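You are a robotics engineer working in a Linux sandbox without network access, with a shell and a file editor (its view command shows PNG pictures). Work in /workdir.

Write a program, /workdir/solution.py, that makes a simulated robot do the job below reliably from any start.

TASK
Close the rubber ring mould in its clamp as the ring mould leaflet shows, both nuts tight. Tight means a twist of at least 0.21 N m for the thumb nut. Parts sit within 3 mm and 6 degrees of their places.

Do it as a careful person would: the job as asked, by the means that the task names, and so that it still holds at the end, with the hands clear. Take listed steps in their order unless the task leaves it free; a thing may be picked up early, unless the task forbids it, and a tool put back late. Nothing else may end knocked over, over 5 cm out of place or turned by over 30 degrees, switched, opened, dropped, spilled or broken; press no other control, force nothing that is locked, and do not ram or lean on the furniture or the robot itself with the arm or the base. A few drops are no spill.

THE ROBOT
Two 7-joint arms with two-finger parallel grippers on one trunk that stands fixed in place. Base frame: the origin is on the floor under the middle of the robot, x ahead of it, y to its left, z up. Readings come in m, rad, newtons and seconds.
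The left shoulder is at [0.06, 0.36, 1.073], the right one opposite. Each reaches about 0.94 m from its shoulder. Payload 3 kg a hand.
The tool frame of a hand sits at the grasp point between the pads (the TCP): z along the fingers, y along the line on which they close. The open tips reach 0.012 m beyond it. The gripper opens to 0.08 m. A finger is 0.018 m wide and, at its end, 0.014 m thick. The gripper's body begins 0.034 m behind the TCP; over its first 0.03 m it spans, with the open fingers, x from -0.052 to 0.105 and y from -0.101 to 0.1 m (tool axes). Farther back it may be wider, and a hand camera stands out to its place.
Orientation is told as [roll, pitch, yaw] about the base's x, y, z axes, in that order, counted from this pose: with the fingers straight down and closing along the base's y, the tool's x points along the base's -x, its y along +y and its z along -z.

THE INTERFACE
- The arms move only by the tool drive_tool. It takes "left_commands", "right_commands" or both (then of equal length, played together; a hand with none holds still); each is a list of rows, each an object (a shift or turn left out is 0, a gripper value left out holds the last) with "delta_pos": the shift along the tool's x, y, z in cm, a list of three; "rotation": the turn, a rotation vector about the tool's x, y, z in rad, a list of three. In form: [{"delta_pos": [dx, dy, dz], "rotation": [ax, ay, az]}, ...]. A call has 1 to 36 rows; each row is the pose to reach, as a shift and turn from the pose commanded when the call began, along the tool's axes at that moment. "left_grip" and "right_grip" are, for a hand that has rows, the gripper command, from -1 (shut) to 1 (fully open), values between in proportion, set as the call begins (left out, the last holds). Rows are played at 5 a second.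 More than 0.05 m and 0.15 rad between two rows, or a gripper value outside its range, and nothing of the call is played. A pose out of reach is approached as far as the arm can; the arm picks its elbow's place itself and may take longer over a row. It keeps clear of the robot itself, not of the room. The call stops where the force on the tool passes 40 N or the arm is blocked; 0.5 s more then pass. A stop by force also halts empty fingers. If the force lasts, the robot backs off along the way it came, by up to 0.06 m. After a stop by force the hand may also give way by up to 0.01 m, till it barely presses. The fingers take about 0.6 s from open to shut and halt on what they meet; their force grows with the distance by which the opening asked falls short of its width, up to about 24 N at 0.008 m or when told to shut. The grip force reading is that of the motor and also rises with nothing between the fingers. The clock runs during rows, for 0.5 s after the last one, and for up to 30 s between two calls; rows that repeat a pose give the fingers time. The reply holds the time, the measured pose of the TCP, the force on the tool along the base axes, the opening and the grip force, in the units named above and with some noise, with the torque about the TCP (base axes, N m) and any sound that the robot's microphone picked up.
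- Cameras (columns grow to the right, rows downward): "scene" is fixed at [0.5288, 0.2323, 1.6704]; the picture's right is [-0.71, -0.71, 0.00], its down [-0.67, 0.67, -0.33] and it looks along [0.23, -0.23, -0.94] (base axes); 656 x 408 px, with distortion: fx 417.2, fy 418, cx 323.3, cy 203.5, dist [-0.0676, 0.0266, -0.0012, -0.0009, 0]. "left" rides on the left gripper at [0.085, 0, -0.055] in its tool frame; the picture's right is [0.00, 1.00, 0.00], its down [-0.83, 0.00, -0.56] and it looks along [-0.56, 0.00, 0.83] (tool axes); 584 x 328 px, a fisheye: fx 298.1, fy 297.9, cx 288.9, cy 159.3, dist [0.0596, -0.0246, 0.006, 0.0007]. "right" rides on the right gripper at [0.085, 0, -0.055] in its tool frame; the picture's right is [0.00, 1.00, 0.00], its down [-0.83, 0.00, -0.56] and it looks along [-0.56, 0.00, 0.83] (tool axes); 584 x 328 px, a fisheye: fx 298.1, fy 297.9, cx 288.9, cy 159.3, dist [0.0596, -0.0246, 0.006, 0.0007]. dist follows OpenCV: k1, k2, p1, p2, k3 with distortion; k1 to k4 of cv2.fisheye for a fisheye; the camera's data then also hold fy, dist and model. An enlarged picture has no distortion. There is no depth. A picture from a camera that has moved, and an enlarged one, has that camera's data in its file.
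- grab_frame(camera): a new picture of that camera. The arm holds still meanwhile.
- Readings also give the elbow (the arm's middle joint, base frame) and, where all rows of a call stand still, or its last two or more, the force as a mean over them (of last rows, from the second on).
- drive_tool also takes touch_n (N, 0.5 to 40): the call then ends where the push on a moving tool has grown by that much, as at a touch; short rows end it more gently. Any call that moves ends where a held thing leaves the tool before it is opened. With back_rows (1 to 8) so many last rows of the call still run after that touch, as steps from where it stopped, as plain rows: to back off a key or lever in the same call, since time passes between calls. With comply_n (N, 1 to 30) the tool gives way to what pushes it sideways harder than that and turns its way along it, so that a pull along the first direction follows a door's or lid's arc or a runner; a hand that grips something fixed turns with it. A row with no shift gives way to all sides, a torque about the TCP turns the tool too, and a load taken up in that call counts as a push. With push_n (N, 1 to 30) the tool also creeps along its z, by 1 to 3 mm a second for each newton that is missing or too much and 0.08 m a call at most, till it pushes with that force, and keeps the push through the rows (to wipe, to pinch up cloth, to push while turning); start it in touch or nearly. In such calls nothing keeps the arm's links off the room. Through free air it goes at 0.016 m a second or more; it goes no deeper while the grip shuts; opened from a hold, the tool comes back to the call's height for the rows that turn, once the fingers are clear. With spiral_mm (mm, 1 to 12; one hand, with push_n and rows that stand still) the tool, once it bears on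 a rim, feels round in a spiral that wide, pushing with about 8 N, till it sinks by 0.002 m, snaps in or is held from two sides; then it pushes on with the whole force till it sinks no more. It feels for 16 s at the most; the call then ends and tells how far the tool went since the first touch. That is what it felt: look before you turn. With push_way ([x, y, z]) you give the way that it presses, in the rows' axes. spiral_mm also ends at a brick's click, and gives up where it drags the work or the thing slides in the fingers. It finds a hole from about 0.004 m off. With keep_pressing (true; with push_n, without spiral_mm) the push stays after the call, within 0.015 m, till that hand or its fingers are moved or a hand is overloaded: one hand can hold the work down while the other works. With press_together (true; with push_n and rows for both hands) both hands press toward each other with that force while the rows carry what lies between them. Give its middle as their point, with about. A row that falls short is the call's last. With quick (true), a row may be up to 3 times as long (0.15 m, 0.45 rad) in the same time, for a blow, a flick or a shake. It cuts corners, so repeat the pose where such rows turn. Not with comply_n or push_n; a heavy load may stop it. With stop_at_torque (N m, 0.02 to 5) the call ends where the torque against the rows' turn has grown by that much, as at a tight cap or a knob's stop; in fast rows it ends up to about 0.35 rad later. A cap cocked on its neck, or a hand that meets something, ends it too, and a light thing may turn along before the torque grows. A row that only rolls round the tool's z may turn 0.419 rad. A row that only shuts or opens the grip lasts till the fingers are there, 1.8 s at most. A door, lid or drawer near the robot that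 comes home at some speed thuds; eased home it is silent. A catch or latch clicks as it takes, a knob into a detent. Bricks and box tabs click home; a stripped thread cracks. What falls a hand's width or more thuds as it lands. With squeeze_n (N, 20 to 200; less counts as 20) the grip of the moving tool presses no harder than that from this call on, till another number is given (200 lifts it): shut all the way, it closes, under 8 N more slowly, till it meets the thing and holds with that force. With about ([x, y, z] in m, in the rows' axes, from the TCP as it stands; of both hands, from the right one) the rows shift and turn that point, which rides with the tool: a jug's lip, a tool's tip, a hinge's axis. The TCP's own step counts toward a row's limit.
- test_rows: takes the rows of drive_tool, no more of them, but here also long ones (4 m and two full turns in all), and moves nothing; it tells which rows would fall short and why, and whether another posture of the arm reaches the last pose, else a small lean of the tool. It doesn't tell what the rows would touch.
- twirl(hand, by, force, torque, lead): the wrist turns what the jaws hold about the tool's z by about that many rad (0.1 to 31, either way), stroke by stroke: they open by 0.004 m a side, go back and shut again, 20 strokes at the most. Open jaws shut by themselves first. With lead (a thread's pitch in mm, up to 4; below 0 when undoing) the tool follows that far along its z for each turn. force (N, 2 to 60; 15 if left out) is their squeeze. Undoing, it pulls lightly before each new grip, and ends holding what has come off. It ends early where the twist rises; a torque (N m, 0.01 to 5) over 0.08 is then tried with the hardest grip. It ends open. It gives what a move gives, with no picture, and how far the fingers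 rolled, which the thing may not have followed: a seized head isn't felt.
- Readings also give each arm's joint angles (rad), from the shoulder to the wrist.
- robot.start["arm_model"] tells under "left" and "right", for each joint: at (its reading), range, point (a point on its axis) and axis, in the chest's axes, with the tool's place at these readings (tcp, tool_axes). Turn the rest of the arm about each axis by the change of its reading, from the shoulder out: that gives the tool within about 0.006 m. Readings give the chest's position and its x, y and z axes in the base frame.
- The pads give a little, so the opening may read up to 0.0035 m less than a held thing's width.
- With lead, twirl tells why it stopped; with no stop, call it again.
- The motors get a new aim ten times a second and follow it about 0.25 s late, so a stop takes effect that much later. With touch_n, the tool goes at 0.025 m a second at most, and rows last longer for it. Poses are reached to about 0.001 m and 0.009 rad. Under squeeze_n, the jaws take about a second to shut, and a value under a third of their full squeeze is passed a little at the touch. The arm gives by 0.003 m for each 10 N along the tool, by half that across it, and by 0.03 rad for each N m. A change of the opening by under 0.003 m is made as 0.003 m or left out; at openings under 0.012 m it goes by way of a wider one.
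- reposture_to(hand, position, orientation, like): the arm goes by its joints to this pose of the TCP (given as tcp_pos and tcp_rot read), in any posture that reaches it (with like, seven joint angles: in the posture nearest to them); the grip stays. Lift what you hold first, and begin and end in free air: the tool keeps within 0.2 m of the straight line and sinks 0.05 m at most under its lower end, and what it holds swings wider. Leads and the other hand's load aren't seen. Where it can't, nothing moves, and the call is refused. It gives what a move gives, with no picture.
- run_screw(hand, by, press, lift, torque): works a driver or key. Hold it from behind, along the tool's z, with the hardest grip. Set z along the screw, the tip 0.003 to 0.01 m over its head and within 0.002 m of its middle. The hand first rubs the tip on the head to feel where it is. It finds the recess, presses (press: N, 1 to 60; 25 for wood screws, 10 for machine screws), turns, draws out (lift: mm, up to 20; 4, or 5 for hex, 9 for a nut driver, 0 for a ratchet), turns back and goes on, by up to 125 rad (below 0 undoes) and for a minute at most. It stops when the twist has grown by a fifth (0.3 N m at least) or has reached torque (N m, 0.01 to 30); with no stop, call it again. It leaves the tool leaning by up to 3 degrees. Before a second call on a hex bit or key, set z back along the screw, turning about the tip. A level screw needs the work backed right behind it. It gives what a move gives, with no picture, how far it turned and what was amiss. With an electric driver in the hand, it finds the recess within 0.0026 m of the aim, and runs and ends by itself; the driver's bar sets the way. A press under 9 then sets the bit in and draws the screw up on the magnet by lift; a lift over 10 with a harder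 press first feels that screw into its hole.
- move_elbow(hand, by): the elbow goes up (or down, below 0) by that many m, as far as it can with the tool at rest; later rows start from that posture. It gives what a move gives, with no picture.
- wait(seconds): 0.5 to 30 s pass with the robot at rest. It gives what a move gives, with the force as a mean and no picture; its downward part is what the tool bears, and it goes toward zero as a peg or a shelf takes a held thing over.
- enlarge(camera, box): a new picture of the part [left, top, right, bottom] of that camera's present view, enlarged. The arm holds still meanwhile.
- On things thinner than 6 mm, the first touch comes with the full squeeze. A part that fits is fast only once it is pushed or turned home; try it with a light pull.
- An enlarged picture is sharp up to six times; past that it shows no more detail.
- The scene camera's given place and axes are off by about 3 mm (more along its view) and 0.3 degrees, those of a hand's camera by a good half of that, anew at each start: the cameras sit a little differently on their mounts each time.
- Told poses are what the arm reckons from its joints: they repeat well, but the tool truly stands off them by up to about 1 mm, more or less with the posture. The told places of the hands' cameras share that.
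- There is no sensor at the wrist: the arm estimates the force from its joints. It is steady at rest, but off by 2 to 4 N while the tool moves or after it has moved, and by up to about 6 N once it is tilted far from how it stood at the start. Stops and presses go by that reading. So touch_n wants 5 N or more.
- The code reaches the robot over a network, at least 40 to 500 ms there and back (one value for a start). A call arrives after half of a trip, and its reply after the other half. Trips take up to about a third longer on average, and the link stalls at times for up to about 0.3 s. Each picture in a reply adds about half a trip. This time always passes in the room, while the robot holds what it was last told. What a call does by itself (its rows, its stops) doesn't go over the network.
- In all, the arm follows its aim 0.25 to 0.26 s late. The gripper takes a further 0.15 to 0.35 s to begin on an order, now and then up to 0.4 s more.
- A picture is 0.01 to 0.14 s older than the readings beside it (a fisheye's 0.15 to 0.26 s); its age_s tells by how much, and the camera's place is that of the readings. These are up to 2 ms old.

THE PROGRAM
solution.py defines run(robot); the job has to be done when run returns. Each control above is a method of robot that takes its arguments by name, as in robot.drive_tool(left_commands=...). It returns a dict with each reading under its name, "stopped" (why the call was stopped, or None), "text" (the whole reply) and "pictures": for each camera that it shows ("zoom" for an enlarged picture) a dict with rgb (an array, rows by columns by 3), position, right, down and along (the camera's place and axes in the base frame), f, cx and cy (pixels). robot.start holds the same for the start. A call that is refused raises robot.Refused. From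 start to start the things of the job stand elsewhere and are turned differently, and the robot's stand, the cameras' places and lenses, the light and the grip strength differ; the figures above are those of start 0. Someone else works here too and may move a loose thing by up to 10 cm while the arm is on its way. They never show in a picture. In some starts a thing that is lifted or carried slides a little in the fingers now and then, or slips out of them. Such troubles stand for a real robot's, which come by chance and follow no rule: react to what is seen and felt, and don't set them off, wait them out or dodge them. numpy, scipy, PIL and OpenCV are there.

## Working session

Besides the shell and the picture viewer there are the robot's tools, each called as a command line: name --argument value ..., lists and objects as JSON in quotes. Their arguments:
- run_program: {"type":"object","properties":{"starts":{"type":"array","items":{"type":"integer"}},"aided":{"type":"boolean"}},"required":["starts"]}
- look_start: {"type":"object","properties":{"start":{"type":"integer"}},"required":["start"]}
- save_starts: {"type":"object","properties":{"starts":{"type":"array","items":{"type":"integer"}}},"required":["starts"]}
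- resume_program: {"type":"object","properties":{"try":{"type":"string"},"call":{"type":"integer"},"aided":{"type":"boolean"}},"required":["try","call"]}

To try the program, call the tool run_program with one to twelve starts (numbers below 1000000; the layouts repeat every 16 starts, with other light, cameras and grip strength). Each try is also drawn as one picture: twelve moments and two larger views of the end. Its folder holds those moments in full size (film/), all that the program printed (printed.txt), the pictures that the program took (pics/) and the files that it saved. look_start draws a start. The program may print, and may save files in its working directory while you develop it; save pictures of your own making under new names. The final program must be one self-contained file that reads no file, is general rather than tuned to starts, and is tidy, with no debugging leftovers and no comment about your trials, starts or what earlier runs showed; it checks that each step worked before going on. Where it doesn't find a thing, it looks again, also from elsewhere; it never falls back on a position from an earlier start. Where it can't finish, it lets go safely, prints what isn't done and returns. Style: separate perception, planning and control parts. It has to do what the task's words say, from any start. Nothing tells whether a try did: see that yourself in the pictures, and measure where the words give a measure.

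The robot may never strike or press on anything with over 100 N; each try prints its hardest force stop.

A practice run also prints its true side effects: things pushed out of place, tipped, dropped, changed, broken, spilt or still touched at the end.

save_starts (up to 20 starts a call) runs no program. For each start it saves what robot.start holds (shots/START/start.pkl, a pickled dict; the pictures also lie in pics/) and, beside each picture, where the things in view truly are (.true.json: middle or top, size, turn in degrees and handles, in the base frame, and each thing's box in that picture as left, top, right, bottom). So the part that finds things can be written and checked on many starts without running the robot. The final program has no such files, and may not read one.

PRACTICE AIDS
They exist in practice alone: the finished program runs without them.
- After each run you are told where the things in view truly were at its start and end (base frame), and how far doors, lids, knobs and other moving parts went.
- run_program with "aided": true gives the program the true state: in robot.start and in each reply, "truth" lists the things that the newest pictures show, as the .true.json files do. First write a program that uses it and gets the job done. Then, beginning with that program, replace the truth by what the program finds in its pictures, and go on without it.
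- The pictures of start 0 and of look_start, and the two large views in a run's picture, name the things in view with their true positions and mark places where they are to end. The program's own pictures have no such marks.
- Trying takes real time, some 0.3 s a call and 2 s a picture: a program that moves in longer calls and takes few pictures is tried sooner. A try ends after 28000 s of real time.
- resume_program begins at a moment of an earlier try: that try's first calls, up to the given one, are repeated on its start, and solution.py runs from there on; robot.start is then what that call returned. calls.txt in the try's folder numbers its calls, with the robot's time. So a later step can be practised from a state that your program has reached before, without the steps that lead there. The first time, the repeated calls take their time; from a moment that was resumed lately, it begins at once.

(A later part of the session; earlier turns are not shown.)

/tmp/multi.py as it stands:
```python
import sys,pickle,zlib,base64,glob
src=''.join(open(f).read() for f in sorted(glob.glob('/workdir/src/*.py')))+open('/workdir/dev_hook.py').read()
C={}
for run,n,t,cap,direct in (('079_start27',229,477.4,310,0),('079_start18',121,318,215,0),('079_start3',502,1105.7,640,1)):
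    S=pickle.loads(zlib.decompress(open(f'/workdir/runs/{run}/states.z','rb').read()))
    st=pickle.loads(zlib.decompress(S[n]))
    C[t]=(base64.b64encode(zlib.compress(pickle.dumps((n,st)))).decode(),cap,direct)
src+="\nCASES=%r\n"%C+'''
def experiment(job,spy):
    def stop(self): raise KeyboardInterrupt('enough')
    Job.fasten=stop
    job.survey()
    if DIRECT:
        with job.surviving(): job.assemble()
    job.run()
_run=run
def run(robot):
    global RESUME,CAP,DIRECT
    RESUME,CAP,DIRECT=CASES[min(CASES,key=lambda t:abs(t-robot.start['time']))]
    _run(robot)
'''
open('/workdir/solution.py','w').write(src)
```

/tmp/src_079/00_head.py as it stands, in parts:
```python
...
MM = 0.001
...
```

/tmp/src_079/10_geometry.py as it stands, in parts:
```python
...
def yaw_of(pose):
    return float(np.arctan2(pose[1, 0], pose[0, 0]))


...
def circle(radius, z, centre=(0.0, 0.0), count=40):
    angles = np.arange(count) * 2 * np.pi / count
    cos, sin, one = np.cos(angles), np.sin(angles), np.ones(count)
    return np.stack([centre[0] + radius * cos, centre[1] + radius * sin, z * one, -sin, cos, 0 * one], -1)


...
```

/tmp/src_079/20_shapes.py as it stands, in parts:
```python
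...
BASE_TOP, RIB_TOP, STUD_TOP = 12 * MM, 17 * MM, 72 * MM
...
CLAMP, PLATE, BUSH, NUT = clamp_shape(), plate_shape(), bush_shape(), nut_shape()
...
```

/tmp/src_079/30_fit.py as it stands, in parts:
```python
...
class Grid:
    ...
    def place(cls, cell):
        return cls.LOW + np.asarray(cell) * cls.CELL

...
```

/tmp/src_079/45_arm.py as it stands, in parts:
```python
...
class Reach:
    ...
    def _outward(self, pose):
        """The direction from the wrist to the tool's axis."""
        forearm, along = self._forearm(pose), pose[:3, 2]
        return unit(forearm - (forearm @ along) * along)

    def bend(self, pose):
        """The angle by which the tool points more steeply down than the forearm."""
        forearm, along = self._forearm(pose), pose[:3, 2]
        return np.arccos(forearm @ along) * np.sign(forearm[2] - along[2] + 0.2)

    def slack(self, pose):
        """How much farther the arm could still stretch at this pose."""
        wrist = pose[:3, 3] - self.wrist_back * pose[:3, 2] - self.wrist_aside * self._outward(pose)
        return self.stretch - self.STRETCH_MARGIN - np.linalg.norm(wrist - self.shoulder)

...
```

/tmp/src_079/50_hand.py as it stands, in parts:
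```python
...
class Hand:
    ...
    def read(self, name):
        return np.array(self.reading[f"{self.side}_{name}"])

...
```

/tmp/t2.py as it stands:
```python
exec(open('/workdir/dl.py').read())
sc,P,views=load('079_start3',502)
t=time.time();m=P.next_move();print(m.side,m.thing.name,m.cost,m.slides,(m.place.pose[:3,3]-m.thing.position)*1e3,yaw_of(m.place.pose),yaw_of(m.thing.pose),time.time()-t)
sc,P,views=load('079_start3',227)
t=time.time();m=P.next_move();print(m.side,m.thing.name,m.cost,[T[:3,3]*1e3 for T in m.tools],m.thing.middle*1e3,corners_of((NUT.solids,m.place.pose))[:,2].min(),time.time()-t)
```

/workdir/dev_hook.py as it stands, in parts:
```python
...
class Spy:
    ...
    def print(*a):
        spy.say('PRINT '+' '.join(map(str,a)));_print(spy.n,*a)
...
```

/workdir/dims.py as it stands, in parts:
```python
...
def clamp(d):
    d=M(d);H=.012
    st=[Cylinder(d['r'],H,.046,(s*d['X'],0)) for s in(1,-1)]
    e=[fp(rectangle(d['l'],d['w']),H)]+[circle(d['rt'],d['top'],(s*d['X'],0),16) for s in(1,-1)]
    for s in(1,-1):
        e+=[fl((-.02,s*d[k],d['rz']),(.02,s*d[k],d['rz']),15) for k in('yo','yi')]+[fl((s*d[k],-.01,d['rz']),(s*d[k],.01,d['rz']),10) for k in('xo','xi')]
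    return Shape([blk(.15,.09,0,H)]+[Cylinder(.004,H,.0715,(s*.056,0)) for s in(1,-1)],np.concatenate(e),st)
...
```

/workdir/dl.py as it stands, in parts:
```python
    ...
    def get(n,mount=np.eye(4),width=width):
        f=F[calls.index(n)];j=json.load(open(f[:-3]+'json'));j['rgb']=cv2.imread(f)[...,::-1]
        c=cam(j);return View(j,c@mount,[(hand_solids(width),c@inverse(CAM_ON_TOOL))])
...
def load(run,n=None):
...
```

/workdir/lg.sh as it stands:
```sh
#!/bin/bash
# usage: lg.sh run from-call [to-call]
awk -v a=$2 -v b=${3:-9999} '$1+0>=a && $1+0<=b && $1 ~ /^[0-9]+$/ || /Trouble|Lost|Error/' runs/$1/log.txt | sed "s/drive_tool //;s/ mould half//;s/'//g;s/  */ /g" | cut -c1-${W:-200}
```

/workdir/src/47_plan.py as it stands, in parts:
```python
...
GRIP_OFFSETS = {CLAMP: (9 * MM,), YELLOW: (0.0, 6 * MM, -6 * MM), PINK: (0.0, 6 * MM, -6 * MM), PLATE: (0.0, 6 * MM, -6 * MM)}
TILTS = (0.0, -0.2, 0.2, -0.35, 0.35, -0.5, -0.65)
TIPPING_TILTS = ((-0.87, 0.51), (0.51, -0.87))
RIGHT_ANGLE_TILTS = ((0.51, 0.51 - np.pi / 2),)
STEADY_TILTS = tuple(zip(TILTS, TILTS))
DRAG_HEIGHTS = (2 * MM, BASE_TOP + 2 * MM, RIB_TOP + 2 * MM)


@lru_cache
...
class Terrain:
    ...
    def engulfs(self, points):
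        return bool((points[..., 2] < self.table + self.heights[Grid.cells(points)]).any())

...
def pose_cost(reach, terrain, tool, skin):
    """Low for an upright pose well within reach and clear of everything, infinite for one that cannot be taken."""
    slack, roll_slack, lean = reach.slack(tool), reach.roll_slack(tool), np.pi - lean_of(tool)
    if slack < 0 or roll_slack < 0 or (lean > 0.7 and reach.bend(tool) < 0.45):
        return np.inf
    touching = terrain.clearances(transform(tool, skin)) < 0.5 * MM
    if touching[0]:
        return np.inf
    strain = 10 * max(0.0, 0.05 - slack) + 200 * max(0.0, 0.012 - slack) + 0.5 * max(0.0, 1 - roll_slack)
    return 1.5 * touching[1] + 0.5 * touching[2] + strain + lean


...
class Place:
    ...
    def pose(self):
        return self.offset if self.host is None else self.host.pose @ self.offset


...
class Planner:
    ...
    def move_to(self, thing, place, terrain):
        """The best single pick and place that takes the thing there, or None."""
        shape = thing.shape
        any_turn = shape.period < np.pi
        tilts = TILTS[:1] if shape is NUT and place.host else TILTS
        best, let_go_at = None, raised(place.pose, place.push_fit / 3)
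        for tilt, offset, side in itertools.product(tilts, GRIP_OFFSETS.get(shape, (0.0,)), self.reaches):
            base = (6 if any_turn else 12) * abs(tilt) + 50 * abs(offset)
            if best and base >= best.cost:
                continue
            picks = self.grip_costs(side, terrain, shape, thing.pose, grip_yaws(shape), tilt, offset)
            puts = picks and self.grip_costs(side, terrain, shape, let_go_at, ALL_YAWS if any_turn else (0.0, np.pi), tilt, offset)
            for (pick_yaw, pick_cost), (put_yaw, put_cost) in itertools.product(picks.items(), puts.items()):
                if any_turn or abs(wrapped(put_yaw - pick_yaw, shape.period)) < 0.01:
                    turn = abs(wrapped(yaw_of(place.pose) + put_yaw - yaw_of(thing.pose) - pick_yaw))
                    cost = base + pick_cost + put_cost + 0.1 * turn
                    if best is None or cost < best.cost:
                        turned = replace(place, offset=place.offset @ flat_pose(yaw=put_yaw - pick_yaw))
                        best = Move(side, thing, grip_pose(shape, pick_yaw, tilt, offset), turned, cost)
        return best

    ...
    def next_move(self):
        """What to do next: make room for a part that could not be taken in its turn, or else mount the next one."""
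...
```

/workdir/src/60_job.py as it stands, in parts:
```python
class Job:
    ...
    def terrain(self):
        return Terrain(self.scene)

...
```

resume_program --try "079_start18" --call 121 --aided true

```text
start 18: the program ran to its end; ended at 584 s after 95 calls; force stops 0; side effects: none; picture: runs/081_start18/film.png
truly, at the start (base frame, m): mould clamp middle [0.579, 0.035, 0.776], turned 106.0 degrees; yellow mould half middle [0.528, 0.251, 0.748], turned -147.0 degrees; pink mould half middle [0.561, -0.114, 0.748], turned 122.0 degrees; pressure plate middle [0.429, 0.04, 0.744], turned -86.0 degrees; slim brass core middle [0.694, 0.099, 0.751], turned -44.0 degrees; stout brass core middle [0.678, -0.107, 0.751], turned -40.0 degrees; brass sprue bush middle [0.689, 0.057, 0.757], turned -16.0 degrees; thumb nut middle [0.472, -0.084, 0.747], turned 164.0 degrees; thumb nut middle [0.445, 0.262, 0.747], turned -129.0 degrees; black case middle [0.53, 0.36, 0.749], turned -94.0 degrees; orange case middle [0.62, 0.355, 0.749], turned -82.0 degrees; white card box right front ear middle [0.483, 0.442, 0.741], turned to -0.0 degrees (shut 90.0, open 0.0); white card box right side middle [0.568, 0.442, 0.741], turned to 0.0 degrees (shut 90.0, open 0.0); bush block middle [0.67, 0.19, 0.75], turned -90.0 degrees; white card box right back ear middle [0.651, 0.442, 0.741], turned to 0.0 degrees (shut 90.0, open 0.0); white card box front wall middle [0.485, 0.55, 0.741], turned to -0.0 degrees (shut 90.0, open 0.0)
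truly, at the end (base frame, m): mould clamp middle [0.579, 0.035, 0.776], turned 106.0 degrees; yellow mould half middle [0.58, 0.036, 0.76], turned 106.0 degrees; pink mould half middle [0.58, 0.036, 0.776], turned 105.0 degrees; pressure plate middle [0.429, 0.04, 0.744], turned -86.0 degrees; slim brass core middle [0.584, 0.02, 0.771], turned 50.0 degrees; stout brass core middle [0.575, 0.051, 0.771], turned -36.0 degrees; brass sprue bush middle [0.689, 0.057, 0.757], turned -16.0 degrees; thumb nut middle [0.472, -0.084, 0.747], turned 164.0 degrees; thumb nut middle [0.445, 0.262, 0.747], turned -129.0 degrees; white card box inner wall middle [0.436, 0.55, 0.741], turned to 0.0 degrees (shut 90.0, open 0.0); white card box wall top middle [0.46, 0.55, 0.741], turned to -0.0 degrees (shut 90.0, open 0.0); white card box front wall middle [0.485, 0.55, 0.741], turned to -0.0 degrees (shut 90.0, open 0.0); white card box right front ear middle [0.483, 0.442, 0.741], turned to -0.0 degrees (shut 90.0, open 0.0); white card box left front ear middle [0.483, 0.658, 0.741], turned to -0.0 degrees (shut 90.0, open 0.0); black case middle [0.53, 0.36, 0.749], turned -94.0 degrees; white card box middle [0.568, 0.55, 0.741], turned -90.0 degrees
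truly, parts that move: white card box right front ear turns from 90 (shut) to 0 (open) degrees: -0 at the start, -0 to -0 on the way, -0 at the end; white card box right side turns from 90 (shut) to 0 (open) degrees: 0 at the start, 0 to 0 on the way, 0 at the end; white card box right back ear turns from 90 (shut) to 0 (open) degrees: 0 at the start, 0 to 0 on the way, 0 at the end; white card box front wall turns from 90 (shut) to 0 (open) degrees: -0 at the start, -0 to -0 on the way, -0 at the end; white card box inner wall turns from 90 (shut) to 0 (open) degrees: 0 at the start, 0 to 0 on the way, 0 at the end; white card box wall top turns from 90 (shut) to 0 (open) degrees: -0 at the start, -0 to -0 on the way, -0 at the end; white card box left front ear turns from 90 (shut) to 0 (open) degrees: -0 at the start, -0 to -0 on the way, -0 at the end; white card box right lid wing turns from 90 (shut) to 0 (open) degrees: 0 at the start, 0 to 0 on the way, 0 at the end
216 EXC KeyboardInterrupt('cap')
```

resume_program --try "079_start3" --call 502 --aided true

```text
start 3: the program ran to its end; ended at 1497 s after 139 calls; force stops 1, the hardest at 44 N; side effects: none; picture: runs/082_start3/film.png
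truly, at the start (base frame, m): mould clamp middle [0.559, -0.043, 0.776], turned 38.0 degrees; yellow mould half middle [0.479, 0.184, 0.748], turned -167.0 degrees; pink mould half middle [0.632, -0.213, 0.748], turned 62.0 degrees; pressure plate middle [0.608, 0.179, 0.744], turned 179.0 degrees; slim brass core middle [0.396, -0.037, 0.751], turned -170.0 degrees; stout brass core middle [0.689, -0.122, 0.751], turned 23.0 degrees; brass sprue bush middle [0.703, -0.001, 0.757], turned 166.0 degrees; thumb nut middle [0.564, 0.09, 0.747], turned 109.0 degrees; thumb nut middle [0.519, -0.217, 0.747], turned 164.0 degrees; bush block middle [0.67, 0.09, 0.75], turned -90.0 degrees; black case middle [0.53, 0.26, 0.749], turned -94.0 degrees; orange case middle [0.62, 0.255, 0.749], turned -82.0 degrees; white card box right front ear middle [0.483, 0.342, 0.741], turned to -0.0 degrees (shut 90.0, open 0.0); white card box right side middle [0.568, 0.342, 0.741], turned to 0.0 degrees (shut 90.0, open 0.0); white card box right back ear middle [0.651, 0.342, 0.741], turned to 0.0 degrees (shut 90.0, open 0.0)
truly, at the end (base frame, m): mould clamp middle [0.559, -0.043, 0.776], turned 38.0 degrees; yellow mould half middle [0.56, -0.044, 0.76], turned 38.0 degrees; pink mould half middle [0.56, -0.044, 0.776], turned 39.0 degrees; pressure plate middle [0.559, -0.043, 0.788], turned 38.0 degrees; slim brass core middle [0.547, -0.055, 0.771], turned 97.0 degrees; stout brass core middle [0.572, -0.034, 0.771], turned 16.0 degrees; brass sprue bush middle [0.632, -0.011, 0.754], turned 77.0 degrees; thumb nut middle [0.515, -0.078, 0.807], turned 113.0 degrees; thumb nut middle [0.604, -0.009, 0.807], turned 119.0 degrees; bush block middle [0.67, 0.09, 0.75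], turned -90.0 degrees; white card box inner wall middle [0.436, 0.45, 0.741], turned to 0.0 degrees (shut 90.0, open 0.0); white card box wall top middle [0.46, 0.45, 0.741], turned to -0.0 degrees (shut 90.0, open 0.0); white card box front wall middle [0.485, 0.45, 0.741], turned to -0.0 degrees (shut 90.0, open 0.0); white card box left front ear middle [0.483, 0.558, 0.741], turned to -0.0 degrees (shut 90.0, open 0.0); black case middle [0.53, 0.26, 0.749], turned -94.0 degrees; orange case middle [0.62, 0.255, 0.749], turned -82.0 degrees
truly, parts that move: white card box right front ear turns from 90 (shut) to 0 (open) degrees: -0 at the start, -0 to -0 on the way, -0 at the end; white card box right side turns from 90 (shut) to 0 (open) degrees: 0 at the start, 0 to 0 on the way, 0 at the end; white card box right back ear turns from 90 (shut) to 0 (open) degrees: 0 at the start, 0 to 0 on the way, 0 at the end; white card box inner wall turns from 90 (shut) to 0 (open) degrees: 0 at the start, 0 to 0 on the way, 0 at the end; white card box wall top turns from 90 (shut) to 0 (open) degrees: -0 at the start, -0 to -0 on the way, -0 at the end; white card box front wall turns from 90 (shut) to 0 (open) degrees: -0 at the start, -0 to -0 on the way, -0 at the end; white card box left front ear turns from 90 (shut) to 0 (open) degrees: -0 at the start, -0 to -0 on the way, -0 at the end; white card box right lid wing turns from 90 (shut) to 0 (open) degrees: 0 at the start, 0 to 0 on the way, 0 at the end
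506 Set back: the fingers came down on something at the clamp.
567 Set back: the fingers came down on something at the clamp.
612 Set back: the fingers came down on something at the clamp.
641 EXC KeyboardInterrupt('cap')
```

```bash
cd /workdir; W=190 ./lg.sh 082_start3 502 700 | grep -v " fit " | grep -v "grip: 1.0}" | grep -v reposture | head -90; echo; W=230 ./lg.sh 079_start24 428 436 | grep -v " fit ";  W=230 ./lg.sh 079_start24 467 474 | grep -v " fit "
```

```text
502 0 slide 
503 1120 r n=29 {right_grip: 0.75} p=[553.6 -48.9 844.4] F=[-0.3 0.1 -1.7] Mz=0.19 w=70.0/0 j3=0.61 j7=0.23 ez=1.31 | 
505 1123 r n=9 {} p=[552.2 -48.9 776.8] F=[ 0.3 -0.8 0.3] Mz=0.14 w=70.0/0 j3=0.50 j7=0.31 ez=1.27 | 
506 1124 r n=4 {touch_n: 7.0} p=[552.3 -49.4 769.5] F=[-0.2 -0.8 0.7] Mz=0.14 w=70.0/0 j3=0.49 j7=0.30 ez=1.27 | stopped in row 4 (right hand): TOUCH
506 1124 PRINT Set back: the fingers came down on something at the clamp.
507 1125 r n=1 {right_grip: 0.95} p=[552.3 -49.4 769.5] F=[-0.2 -0.7 0.8] Mz=0.15 w=78.0/0 j3=0.49 j7=0.30 ez=1.27 | 
508 1128 r n=9 {} p=[551.9 -49.4 843.6] F=[ 0.9 -1.2 -1. ] Mz=-0.03 w=78.0/0 j3=0.60 j7=0.22 ez=1.31 | 
519 1148 survey -> [sprue bush]
533 1183 survey -> [sprue bush]
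536 1202 INPLACE sprue bush False mounted=False [(-3.3, 0, 0.03), (5.0, 0, 0.03), (-4.4, 3, 0.02)]
538 1204 IDENT sprue bush False []
541 1212 IDENT sprue bush False []
543 1217 IDENT sprue bush False []
545 1219 IDENT sprue bush False []
547 1221 IDENT sprue bush False []
549 1223 IDENT sprue bush False []
561 1247 ASTRAY sprue bush v5 spot=[579.3 -1.5] True mid=[632.9 -10.5 752.9] lean=111 roll=-28 err=[ 0.9 0.5 -1.1] 0.0 [([0.632, -0.011, 0.754], 113)]
561 1247 slide 
564 1281 l n=25 {left_grip: 0.75} p=[566.7 -36.8 844.2] F=[-0.3 -2.6 0.1] Mz=0.02 w=69.6/0 j3=0.48 j7=-1.55 ez=1.28 | 
566 1284 l n=9 {} p=[567.2 -38.7 776.2] F=[-0.7 -1. 1.3] Mz=0.24 w=69.6/0 j3=0.41 j7=-1.51 ez=1.24 | 
567 1285 l n=4 {touch_n: 7.0} p=[566.5 -38.1 768.9] F=[-0.7 -0.5 0.8] Mz=0.33 w=69.6/0 j3=0.41 j7=-1.50 ez=1.24 | stopped in row 4 (left hand): TOUCH
567 1285 PRINT Set back: the fingers came down on something at the clamp.
568 1286 l n=1 {left_grip: 0.94} p=[566.5 -38.1 769. ] F=[-1. -0.5 0.4] Mz=0.32 w=77.7/0 j3=0.41 j7=-1.50 ez=1.24 | 
569 1289 l n=9 {} p=[566.1 -38.3 843.9] F=[ 0.6 0.1 -0.3] Mz=0.12 w=77.7/0 j3=0.48 j7=-1.54 ez=1.28 | 
579 1310 survey -> [sprue bush]
593 1345 survey -> []
596 1363 INPLACE sprue bush False mounted=False [(-2.5, 0, 0.03), (5.2, 0, 0.03), (-13.6, 24, 0.0)]
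606 1382 ASTRAY sprue bush v5 spot=[635.7 -3.1] True mid=[632.7 -10.8 753. ] lean=114 roll=-38 err=[ 0.7 0.2 -1. ] 0.0 [([0.632, -0.011, 0.754], 113)]
606 1382 slide 
609 1416 l n=19 {left_grip: 0.75} p=[550.9 -49.7 846.9] F=[ 0.3 -1. 0.9] Mz=0.19 w=69.6/0 j3=0.66 j7=1.72 ez=1.27 | 
611 1418 l n=9 {} p=[552.5 -48.8 776.3] F=[-0.3 -0.7 1.2] Mz=0.11 w=69.6/0 j3=0.56 j7=1.76 ez=1.23 | 
612 1420 l n=4 {touch_n: 7.0} p=[553.5 -48.6 768.9] F=[-1. -1.4 1.8] Mz=0.12 w=69.6/0 j3=0.55 j7=1.76 ez=1.23 | stopped in row 4 (left hand): TOUCH
612 1420 PRINT Set back: the fingers came down on something at the clamp.
613 1421 l n=1 {left_grip: 0.94} p=[553.4 -48.7 769.1] F=[-1.3 -1.8 1.9] Mz=0.16 w=77.7/0 j3=0.55 j7=1.76 ez=1.23 | 
614 1423 l n=9 {} p=[553. -48.5 844.1] F=[ 0.6 -0.8 1. ] Mz=0.15 w=77.7/0 j3=0.63 j7=1.70 ez=1.27 | 
624 1443 survey -> [sprue bush]
639 1479 survey -> []
641 1497 Traceback (most recent call last):
641 1497 PRINT EXC KeyboardInterrupt(cap)

429 984 l n=3 {} p=[ 663.8 -136.9 796.4] F=[-1.3 1.4 0.5] Mz=0.14 w=24.4/0 j3=0.38 j7=-1.23 ez=1.17 | 
430 988 l n=13 {touch_n: 7.0} p=[ 663.2 -137.1 756.9] F=[-0.8 1.9 -0.8] Mz=0.16 w=24.4/0 j3=0.39 j7=-1.26 ez=1.14 | 
431 989 l n=1 {left_grip: -1.0} p=[ 663.2 -137.1 757. ] F=[-0.9 2. -0.6] Mz=0.15 w=14.5/40 j3=0.39 j7=-1.26 ez=1.14 | 
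431 989 line_up 
432 991 l n=4 {} p=[ 663.5 -136.9 771.7] F=[-1.3 0.8 0.2] Mz=0.23 w=14.5/40 j3=0.39 j7=-1.25 ez=1.15 | 
433 997 l n=24 {} p=[ 703. -143.5 815.6] F=[-3.4 2.3 0.7] Mz=0.06 w=14.3/40 j3=-0.95 j7=-1.31 ez=1.10 | the left forearm leant on something, up to 40 N hardest press of base, trunk or arm so far: 39 N stopped in row 23 (left hand)
433 997 PRINT Set back: the left hand met something on its way.
433 997 put_back 
434 999 l n=8 {} p=[ 702.8 -143.4 869.2] F=[-2.2 1.1 1.4] Mz=0.22 w=14.3/40 j3=-0.94 j7=-1.37 ez=1.14 | hardest press of base, trunk or arm so far: 39 N
435 1004 l n=21 {} p=[ 663.7 -137.1 827.7] F=[-1.4 1.1 0.8] Mz=0.02 w=14.3/40 j3=0.34 j7=-1.26 ez=1.19 | hardest press of base, trunk or arm so far: 39 N
436 1010 l n=27 {touch_n: 7.0} p=[ 663.4 -136.9 757.2] F=[-2. 2.2 0.5] Mz=0.23 w=14.3/40 j3=0.34 j7=-1.30 ez=1.14 | hardest press of base, trunk or arm so far: 39 N stopped in row 26 (left hand): TOUCH
467 1098 l n=3 {} p=[ 662.9 -136. 796.3] F=[-3. 1. 0.] Mz=0.24 w=24.0/0 j3=0.42 j7=-1.21 ez=1.17 | hardest press of base, trunk or arm so far: 39 N
468 1101 l n=13 {touch_n: 7.0} p=[ 663.4 -136.7 757.2] F=[-1.3 0.6 0.3] Mz=0.01 w=24.0/0 j3=0.41 j7=-1.22 ez=1.14 | hardest press of base, trunk or arm so far: 39 N
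469 1102 l n=1 {left_grip: -1.0} p=[ 663.6 -136.6 757.5] F=[-0.7 0.7 0.5] Mz=-0.02 w=14.3/40 j3=0.41 j7=-1.22 ez=1.14 | hardest press of base, trunk or arm so far: 39 N
469 1102 line_up 
470 1104 l n=4 {} p=[ 663. -137. 772.5] F=[-1.5 1.1 -0.3] Mz=0.14 w=14.3/40 j3=0.41 j7=-1.21 ez=1.15 | hardest press of base, trunk or arm so far: 39 N
471 1109 l n=24 {} p=[ 695.2 -138. 784.7] F=[-2.3 1.7 0.1] Mz=0.11 w=14.3/40 j3=-0.94 j7=-1.19 ez=1.09 | hardest press of base, trunk or arm so far: 39 N
471 1109 push_home 
472 1111 l n=3 {} p=[ 685.9 -135.9 790.8] F=[-3.4 0.6 1.7] Mz=0.15 w=14.3/40 j3=-0.97 j7=-1.16 ez=1.10 | the left forearm leant on something, up to 45 N hardest press of base, trunk or arm so far: 43 N stopped in row 3 (left hand)
472 1111 PRINT Set back: the left hand met something on its way.
472 1111 put_back 
473 1114 l n=10 {} p=[ 685.8 -135.9 868.7] F=[-4.6 2. 2.2] Mz=-0.04 w=14.3/40 j3=-0.96 j7=-1.25 ez=1.15 | hardest press of base, trunk or arm so far: 43 N
474 1119 l n=21 {} p=[ 664. -136.9 827.3] F=[-1.9 1.5 0.2] Mz=0.20 w=14.3/40 j3=0.39 j7=-1.22 ez=1.19 | hardest press of base, trunk or arm so far: 43 N
```

```bash
cd /workdir; grep -E "^4(2[0-9]|3[0-3]|6[0-9]|7[0-2]) " runs/079_start24/log.txt | grep -E "carry_out|leant|IDENT|ASTRAY" | cut -c1-520; grep -E "carry_out" runs/079_start24/log.txt | tail -6; grep -l "leant on" runs/*/log.txt; cat src/45_arm.py; cat > /tmp/t4.py <<'E'
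exec(open('/workdir/dl.py').read())
for n in (428,466):
  sc,P,views=load('079_start24',n)
  print('clamp',sc.clamp.position,yaw_of(sc.clamp.pose))
  m=P.next_move();print(m.side,m.thing.name,m.cost)
  for T in m.tools: print(T[:3,3],T[:3,2],T[:3,0],P.reaches[m.side].slack(T),P.reaches[m.side].bend(T))
E
python /tmp/t4.py; ls runs/079_start24/film
```

```text
425   973     IDENT sprue bush True [('sprue bush', array([ 663.9, -168. ,  747.9]), 90, 'err=[-0.3 -1.  -0. ] 0.0')]
425   973 carry_out sprue bush left cost=2.0 host=None tilt=[0.51, 1.06]
433   997   drive_tool l n=24 {} p=[ 703.  -143.5  815.6] F=[-3.4  2.3  0.7] Mz=0.06 w=14.3/40 j3=-0.95 j7=-1.31 ez=1.10 | the left forearm leant on something, up to 40 N hardest press of base, trunk or arm so far: 39 N stopped in row 23 (left hand): the arm was blocked (forearm on something outside); the commanded pose is now the measured one
462  1073     ASTRAY sprue bush v5 spot=[ 660.3 -141.9] True mid=[ 663.7 -150.9  748. ] lean=88 roll=13 err=[-0.3  0.1 -0. ] 0.0 [([0.664, -0.151, 0.748], 90)]
462  1073 carry_out sprue bush left cost=2.4 host=None tilt=[0.51, 1.06]
472  1111   drive_tool l n=3 {} p=[ 685.9 -135.9  790.8] F=[-3.4  0.6  1.7] Mz=0.15 w=14.3/40 j3=-0.97 j7=-1.16 ez=1.10 | the left forearm leant on something, up to 45 N hardest press of base, trunk or arm so far: 43 N stopped in row 3 (left hand): the arm was blocked (forearm on something outside); the commanded pose is now the measured one
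363   817 carry_out sprue bush right cost=0.0 host=pink mould half tilt=[0.0, 0.0]
411   939 carry_out sprue bush right cost=2.2 host=None tilt=[0.0, 0.0]
425   973 carry_out sprue bush left cost=2.0 host=None tilt=[0.51, 1.06]
462  1073 carry_out sprue bush left cost=2.4 host=None tilt=[0.51, 1.06]
517  1234 carry_out sprue bush left cost=3.5 host=None tilt=[0.51, 1.06]
535  1288 carry_out sprue bush left cost=0.0 host=pink mould half tilt=[0.01, 0.0]
runs/079_start24/log.txt
# ======================================================================================
# Planning
# ======================================================================================

class Reach:
    """What one arm can reach, and the paths of its tool."""

    STRETCH_MARGIN = 0.009
    ROLL_MARGIN = 0.25

    def __init__(self, model, chest):
        points = np.array(model["point"]) + chest
        axes = np.array(model["axis"])
        start = make_pose(np.array(model["tcp"]) + chest, np.array(model["tool_axes"]).T)
        wrist = transform(inverse(start), points[5])
        self.shoulder = points[0]
        self.stretch = np.linalg.norm(points[3] - points[0]) + np.linalg.norm(points[5] - points[3])
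        self.wrist_back, self.wrist_aside = -wrist[2], np.hypot(*wrist[:2])
        self.roll_sense = -np.sign(axes[6] @ start[:3, 2])
        self.roll_zero = heading_of(wrist) - self.roll_sense * model["at"][6]
        self.roll_range = np.sort(self.roll_of_joint(np.array(model["range"][6])))

    def roll_of_joint(self, angle):
        return self.roll_zero + self.roll_sense * angle

    def _forearm(self, pose):
        """Roughly the forearm's direction, with the elbow up."""
        return unit(unit(pose[:3, 3] - self.wrist_back * pose[:3, 2] - self.shoulder) - 0.25 * UP)

    def _outward(self, pose):
        """The direction from the wrist to the tool's axis."""
        forearm, along = self._forearm(pose), pose[:3, 2]
        return unit(forearm - (forearm @ along) * along)

    def bend(self, pose):
        """The angle by which the tool points more steeply down than the forearm."""
        forearm, along = self._forearm(pose), pose[:3, 2]
        return np.arccos(forearm @ along) * np.sign(forearm[2] - along[2] + 0.2)

    def slack(self, pose):
        """How much farther the arm could still stretch at this pose."""
        wrist = pose[:3, 3] - self.wrist_back * pose[:3, 2] - self.wrist_aside * self._outward(pose)
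        return self.stretch - self.STRETCH_MARGIN - np.linalg.norm(wrist - self.shoulder)

    def roll(self, pose):
        """The last joint's turn at this pose, counted anticlockwise from above."""
        outward = self._outward(pose) @ pose[:3, :3]
        middle = self.roll_range.mean()
        return middle + wrapped(heading_of(-outward) - middle)

    def roll_slack(self, pose):
        roll = self.roll(pose)
        return min(roll - self.roll_range[0], self.roll_range[1] - roll) - self.ROLL_MARGIN

    def allows(self, pose):
        return self.slack(pose) > 0 and self.roll_slack(pose) > 0

    def _swing_and_twist(self, pose, roll):
        swing = swing_between(-UP, pose[:3, 2])
        twist = yaw_of(rotation(-swing) @ pose[:3, :3] @ FINGERS_DOWN)
        expected = heading_of(pose[:3, 3] - self.shoulder) + roll
        return np.append(swing, expected + wrapped(twist - expected))

    def path(self, start, roll, end, step, turn_step=0.12):
        """Poses from start, where the wrist has the given roll, to end; they ease in and out and roll the way that it allows."""
        travel = end[:3, 3] - start[:3, 3]
        slight = is_near(start, raised(end, -travel[2]), 0.03, 0.15)
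        first, last = self._swing_and_twist(start, roll), self._swing_and_twist(end, roll if slight else self.roll(end))
        length = max(np.linalg.norm(travel) / step, np.linalg.norm(last - first) / turn_step)
        count = int(np.ceil(length)) + (2 if length > 2 else 0) or 1
        pace = np.minimum(1, np.minimum(np.arange(count) + 1, count - np.arange(count)) / 3) if length > 2 else np.ones(count)
        pace = pace if pace.sum() >= length else np.insert(pace, count // 2, 1.0)
        poses = []
        for share in np.cumsum(pace) / pace.sum():
            turn = first + share * (last - first)
            poses.append(make_pose(start[:3, 3] + share * travel, rotation(turn[:3]) @ tool_axes(turn[3])))
        return poses


clamp [0.57 0.01 0.74] -1.976569341071458
left sprue bush 2.0093953230144503
[ 0.66 -0.14  0.76] [ 0.   -0.49 -0.87] [-0.01  0.87 -0.49] 0.0536451274354075 0.9260555494851574
[ 0.71 -0.14  0.77] [ 0.87 -0.   -0.49] [0.49 0.   0.87] 0.0533254440869233 0.7079748582502112
clamp [0.57 0.01 0.74] -1.9755915923964467
left sprue bush 1.7617151577152663
[ 0.66 -0.14  0.76] [ 0.02 -0.49 -0.87] [-0.04  0.87 -0.49] 0.05637860254090399 0.9079322890272349
[ 0.69 -0.14  0.77] [ 0.87 -0.   -0.49] [ 0.49 -0.    0.87] 0.06364384937267564 0.7205171617113075
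00_0s.png
01_46s.png
02_89s.png
03_155s.png
04_229s.png
05_327s.png
06_456s.png
07_637s.png
08_835s.png
09_1033s.png
10_1209s.png
11_1351s.png
```

```bash
cd /workdir; python - <<'E'
def sub(f,a,b):
    s=open(f).read(); assert s.count(a)==1,(f,a,s.count(a)); open(f,'w').write(s.replace(a,b))
sub('src/45_arm.py','''    def slack(self, pose):
        """How much farther the arm could still stretch at this pose."""
        wrist = pose[:3, 3] - self.wrist_back * pose[:3, 2] - self.wrist_aside * self._outward(pose)
        return self.stretch - self.STRETCH_MARGIN - np.linalg.norm(wrist - self.shoulder)
''','''    def wrist(self, pose):
        return pose[:3, 3] - self.wrist_back * pose[:3, 2] - self.wrist_aside * self._outward(pose)

    def slack(self, pose):
        """How much farther the arm could still stretch at this pose."""
        return self.stretch - self.STRETCH_MARGIN - np.linalg.norm(self.wrist(pose) - self.shoulder)
''')
sub('src/47_plan.py','''    return 1.5 * touching[1] + 0.5 * touching[2] + strain + lean
''','''    wrist_grazes = lean > 0.7 and terrain.engulfs(reach.wrist(tool) + WRIST_UNDERSIDE)
    return 1.5 * touching[1] + 0.5 * touching[2] + 5 * wrist_grazes + strain + lean
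''')
sub('src/47_plan.py','''DRAG_HEIGHTS = (2 * MM, BASE_TOP + 2 * MM, RIB_TOP + 2 * MM)
''','''DRAG_HEIGHTS = (2 * MM, BASE_TOP + 2 * MM, RIB_TOP + 2 * MM)
WRIST_UNDERSIDE = np.concatenate([circle(radius * MM, -0.1, count=radius)[:, :3] for radius in range(6, 100, 6)])
''')
sub('src/47_plan.py','''        for tilt, offset, side in itertools.product(tilts, GRIP_OFFSETS.get(shape, (0.0,)), self.reaches):
''','''        for tilt, offset, side in itertools.product(tilts, offsets, self.reaches):
''')
sub('src/47_plan.py','''        tilts = TILTS[:1] if shape is NUT and place.host else TILTS
''','''        tilts = TILTS[:1] if shape is NUT and place.host else TILTS
        offsets = GRIP_OFFSETS.get(shape, (0.0,))
        if shape is CLAMP and self.scene.plate in self.scene.mounted:
            tilts, offsets = TILTS[:1], (BETWEEN_NUTS_OFFSET,)
''')
sub('src/47_plan.py','''TILTS = (0.0, -0.2, 0.2, -0.35, 0.35, -0.5, -0.65)
''','''BETWEEN_NUTS_OFFSET = 15.5 * MM
TILTS = (0.0, -0.2, 0.2, -0.35, 0.35, -0.5, -0.65)
''')
E
sed -n 40,75p src/20_shapes.py; grep -n "def circle" -A6 src/*.py; python /tmp/t4.py; python /tmp/t2.py
```

```text
        """How high the highest point of the underside is above the seat."""
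        return transform(pose, self.footprint)[:, 2].max() - seat[2, 3]

    def padded(self, margin):
        return [solid.grown(margin) for solid in self.solids]

    def squeezed_to(self, opening):
        """The shape as it is between the fingers: a rubber block gets narrower."""
        if not self.soft:
            return self
        scale = np.array([1, opening / self.width, 1])
        return replace(self, edges=self.edges * np.tile(scale, 2), solids=[Box(box.low * scale, box.high * scale) for box in self.solids])


def block(length, width, bottom, top, x=0.0, y=0.0):
    return Box((x - length / 2, y - width / 2, bottom), (x + length / 2, y + width / 2, top))


BASE_TOP, RIB_TOP, STUD_TOP = 12 * MM, 17 * MM, 72 * MM
HALF_HEIGHT, BORE_DEPTH, PLATE_HEIGHT, STEM_LENGTH = 16 * MM, 8 * MM, 8 * MM, 20 * MM
STUDS = [(56 * MM, 0.0), (-56 * MM, 0.0)]
STOUT_BORE, SLIM_BORE, SPRUE = (16 * MM, 0.0), (-17 * MM, 0.0), (0.0, -17 * MM)
PLATE_TOP = BASE_TOP + 2 * HALF_HEIGHT + PLATE_HEIGHT
THREAD_PITCH, THREAD_START = 1.25 * MM, PLATE_TOP + 7.3 * MM


def clamp_shape():
    ribs = [block(48 * MM, 5 * MM, BASE_TOP, RIB_TOP, y=side * 28.5 * MM) for side in (1, -1)]
    ribs += [block(5 * MM, 24 * MM, BASE_TOP, RIB_TOP, x=side * 39.5 * MM) for side in (1, -1)]
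    studs = [Cylinder(3.95 * MM, BASE_TOP, STUD_TOP - 1 * MM, centre) for centre in STUDS]
    edges = [polygon(rectangle(149.4 * MM, 89.4 * MM), BASE_TOP - 0.6 * MM)]
    edges += [circle(3 * MM, STUD_TOP, centre, 14) for centre in STUDS]
    return Shape("clamp", "steel", BASE_TOP, [block(149.6 * MM, 89.6 * MM, 0, BASE_TOP - 0.5 * MM)] + ribs + studs,
                 np.concatenate(edges), [Cylinder(3.95 * MM, 22 * MM, STUD_TOP - 2 * MM, centre) for centre in STUDS],
                 period=np.pi, width=62 * MM, outline=rectangle(150 * MM, 90 * MM), waist=BASE_TOP)

src/10_geometry.py:172:def circle(radius, z, centre=(0.0, 0.0), count=40):
src/10_geometry.py-173-    angles = np.arange(count) * 2 * np.pi / count
src/10_geometry.py-174-    cos, sin, one = np.cos(angles), np.sin(angles), np.ones(count)
src/10_geometry.py-175-    return np.stack([centre[0] + radius * cos, centre[1] + radius * sin, z * one, -sin, cos, 0 * one], -1)
src/10_geometry.py-176-
src/10_geometry.py-177-
src/10_geometry.py-178-def polygon(corners, z):
--
src/20_shapes.py:78:    def circles(sizes, z):
src/20_shapes.py-79-        return [circle(radius * MM, z, centre, int(4 * radius + 8)) for radius, centre in sizes]
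src/20_shapes.py-80-
src/20_shapes.py-81-    corners = rectangle(72 * MM, 50 * MM)
src/20_shapes.py-82-    edges = [polygon(rectangle(72 * MM - bevel, 50 * MM - bevel), HALF_HEIGHT - bevel / 3), polygon(corners, bevel)]
src/20_shapes.py-83-    edges += [line((*corner, 0), (*corner, HALF_HEIGHT)) for corner in corners * (1 - bevel / 0.08)] + circles(circles_above, HALF_HEIGHT)
src/20_shapes.py-84-    return Shape(name, colour, HALF_HEIGHT, [block(72 * MM, 50 * MM, 0, HALF_HEIGHT)], np.concatenate(edges),
clamp [0.57 0.01 0.74] -1.976569341071458
left sprue bush 2.280044063725742
[ 0.66 -0.14  0.76] [ 0.   -0.49 -0.87] [-0.01  0.87 -0.49] 0.0536451274354075 0.9260555494851574
[ 0.57 -0.17  0.77] [ 0.76  0.44 -0.49] [0.42 0.24 0.87] 0.053332782873918516 1.3354407969730842
clamp [0.57 0.01 0.74] -1.9755915923964467
left sprue bush 2.278889403937114
[ 0.66 -0.14  0.76] [ 0.02 -0.49 -0.87] [-0.04  0.87 -0.49] 0.05637860254090399 0.9079322890272349
[ 0.63 -0.17  0.77] [ 0.76  0.44 -0.49] [0.42 0.24 0.87] 0.021540294031383467 1.2838726292882774
right clamp 1.8865341014325092 True [-45.   -15.     0.09] 0.6630557005834862 0.6630557005834862 7.436014890670776
right thumb nut 1.5149999999999983 [array([ 662.47, -155.3 ,  757.11]), array([ 658.31, -181.84,  762.52])] [ 658.3  -151.86  746.88] 0.74 0.6097512245178223
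```

```bash
cd /workdir; python /tmp/multi.py; python -m py_compile solution.py
```

```text
(no output)
```

resume_program --try "079_start3" --call 502 --aided true

```text
start 3: the program ran to its end; ended at 1364 s after 106 calls; force stops 0; side effects: none; picture: runs/083_start3/film.png
truly, at the start (base frame, m): mould clamp middle [0.559, -0.043, 0.776], turned 38.0 degrees; yellow mould half middle [0.479, 0.184, 0.748], turned -167.0 degrees; pink mould half middle [0.632, -0.213, 0.748], turned 62.0 degrees; pressure plate middle [0.608, 0.179, 0.744], turned 179.0 degrees; slim brass core middle [0.396, -0.037, 0.751], turned -170.0 degrees; stout brass core middle [0.689, -0.122, 0.751], turned 23.0 degrees; brass sprue bush middle [0.703, -0.001, 0.757], turned 166.0 degrees; thumb nut middle [0.564, 0.09, 0.747], turned 109.0 degrees; thumb nut middle [0.519, -0.217, 0.747], turned 164.0 degrees; bush block middle [0.67, 0.09, 0.75], turned -90.0 degrees; black case middle [0.53, 0.26, 0.749], turned -94.0 degrees; orange case middle [0.62, 0.255, 0.749], turned -82.0 degrees; white card box right front ear middle [0.483, 0.342, 0.741], turned to -0.0 degrees (shut 90.0, open 0.0); white card box right side middle [0.568, 0.342, 0.741], turned to 0.0 degrees (shut 90.0, open 0.0); white card box right back ear middle [0.651, 0.342, 0.741], turned to 0.0 degrees (shut 90.0, open 0.0)
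truly, at the end (base frame, m): mould clamp middle [0.517, -0.056, 0.776], turned 38.0 degrees; yellow mould half middle [0.518, -0.056, 0.76], turned 38.0 degrees; pink mould half middle [0.518, -0.057, 0.776], turned 38.0 degrees; pressure plate middle [0.517, -0.056, 0.788], turned 38.0 degrees; brass sprue bush middle [0.528, -0.07, 0.789], turned -103.0 degrees; thumb nut middle [0.473, -0.09, 0.807], turned 113.0 degrees; thumb nut middle [0.562, -0.022, 0.807], turned 118.0 degrees; white card box inner wall middle [0.436, 0.45, 0.741], turned to 0.0 degrees (shut 90.0, open 0.0); white card box wall top middle [0.46, 0.45, 0.741], turned to -0.0 degrees (shut 90.0, open 0.0); white card box front wall middle [0.485, 0.45, 0.741], turned to -0.0 degrees (shut 90.0, open 0.0); white card box left front ear middle [0.483, 0.558, 0.741], turned to -0.0 degrees (shut 90.0, open 0.0); white card box right front ear middle [0.483, 0.342, 0.741], turned to -0.0 degrees (shut 90.0, open 0.0); red case middle [0.53, 0.64, 0.749], turned -85.0 degrees; white card box middle [0.568, 0.45, 0.741], turned -90.0 degrees; white card box left side middle [0.568, 0.558, 0.741], turned to 0.0 degrees (shut 90.0, open 0.0); white card box right side middle [0.568, 0.342, 0.741], turned to 0.0 degrees (shut 90.0, open 0.0)
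truly, parts that move: white card box right front ear turns from 90 (shut) to 0 (open) degrees: -0 at the start, -0 to -0 on the way, -0 at the end; white card box right side turns from 90 (shut) to 0 (open) degrees: 0 at the start, 0 to 0 on the way, 0 at the end; white card box right back ear turns from 90 (shut) to 0 (open) degrees: 0 at the start, 0 to 0 on the way, 0 at the end; white card box inner wall turns from 90 (shut) to 0 (open) degrees: 0 at the start, 0 to 0 on the way, 0 at the end; white card box wall top turns from 90 (shut) to 0 (open) degrees: -0 at the start, -0 to -0 on the way, -0 at the end; white card box front wall turns from 90 (shut) to 0 (open) degrees: -0 at the start, -0 to -0 on the way, -0 at the end; white card box left front ear turns from 90 (shut) to 0 (open) degrees: -0 at the start, -0 to -0 on the way, -0 at the end; white card box left side turns from 90 (shut) to 0 (open) degrees: 0 at the start, 0 to 0 on the way, 0 at the end
608 The mould is closed and both nuts are tight.
```

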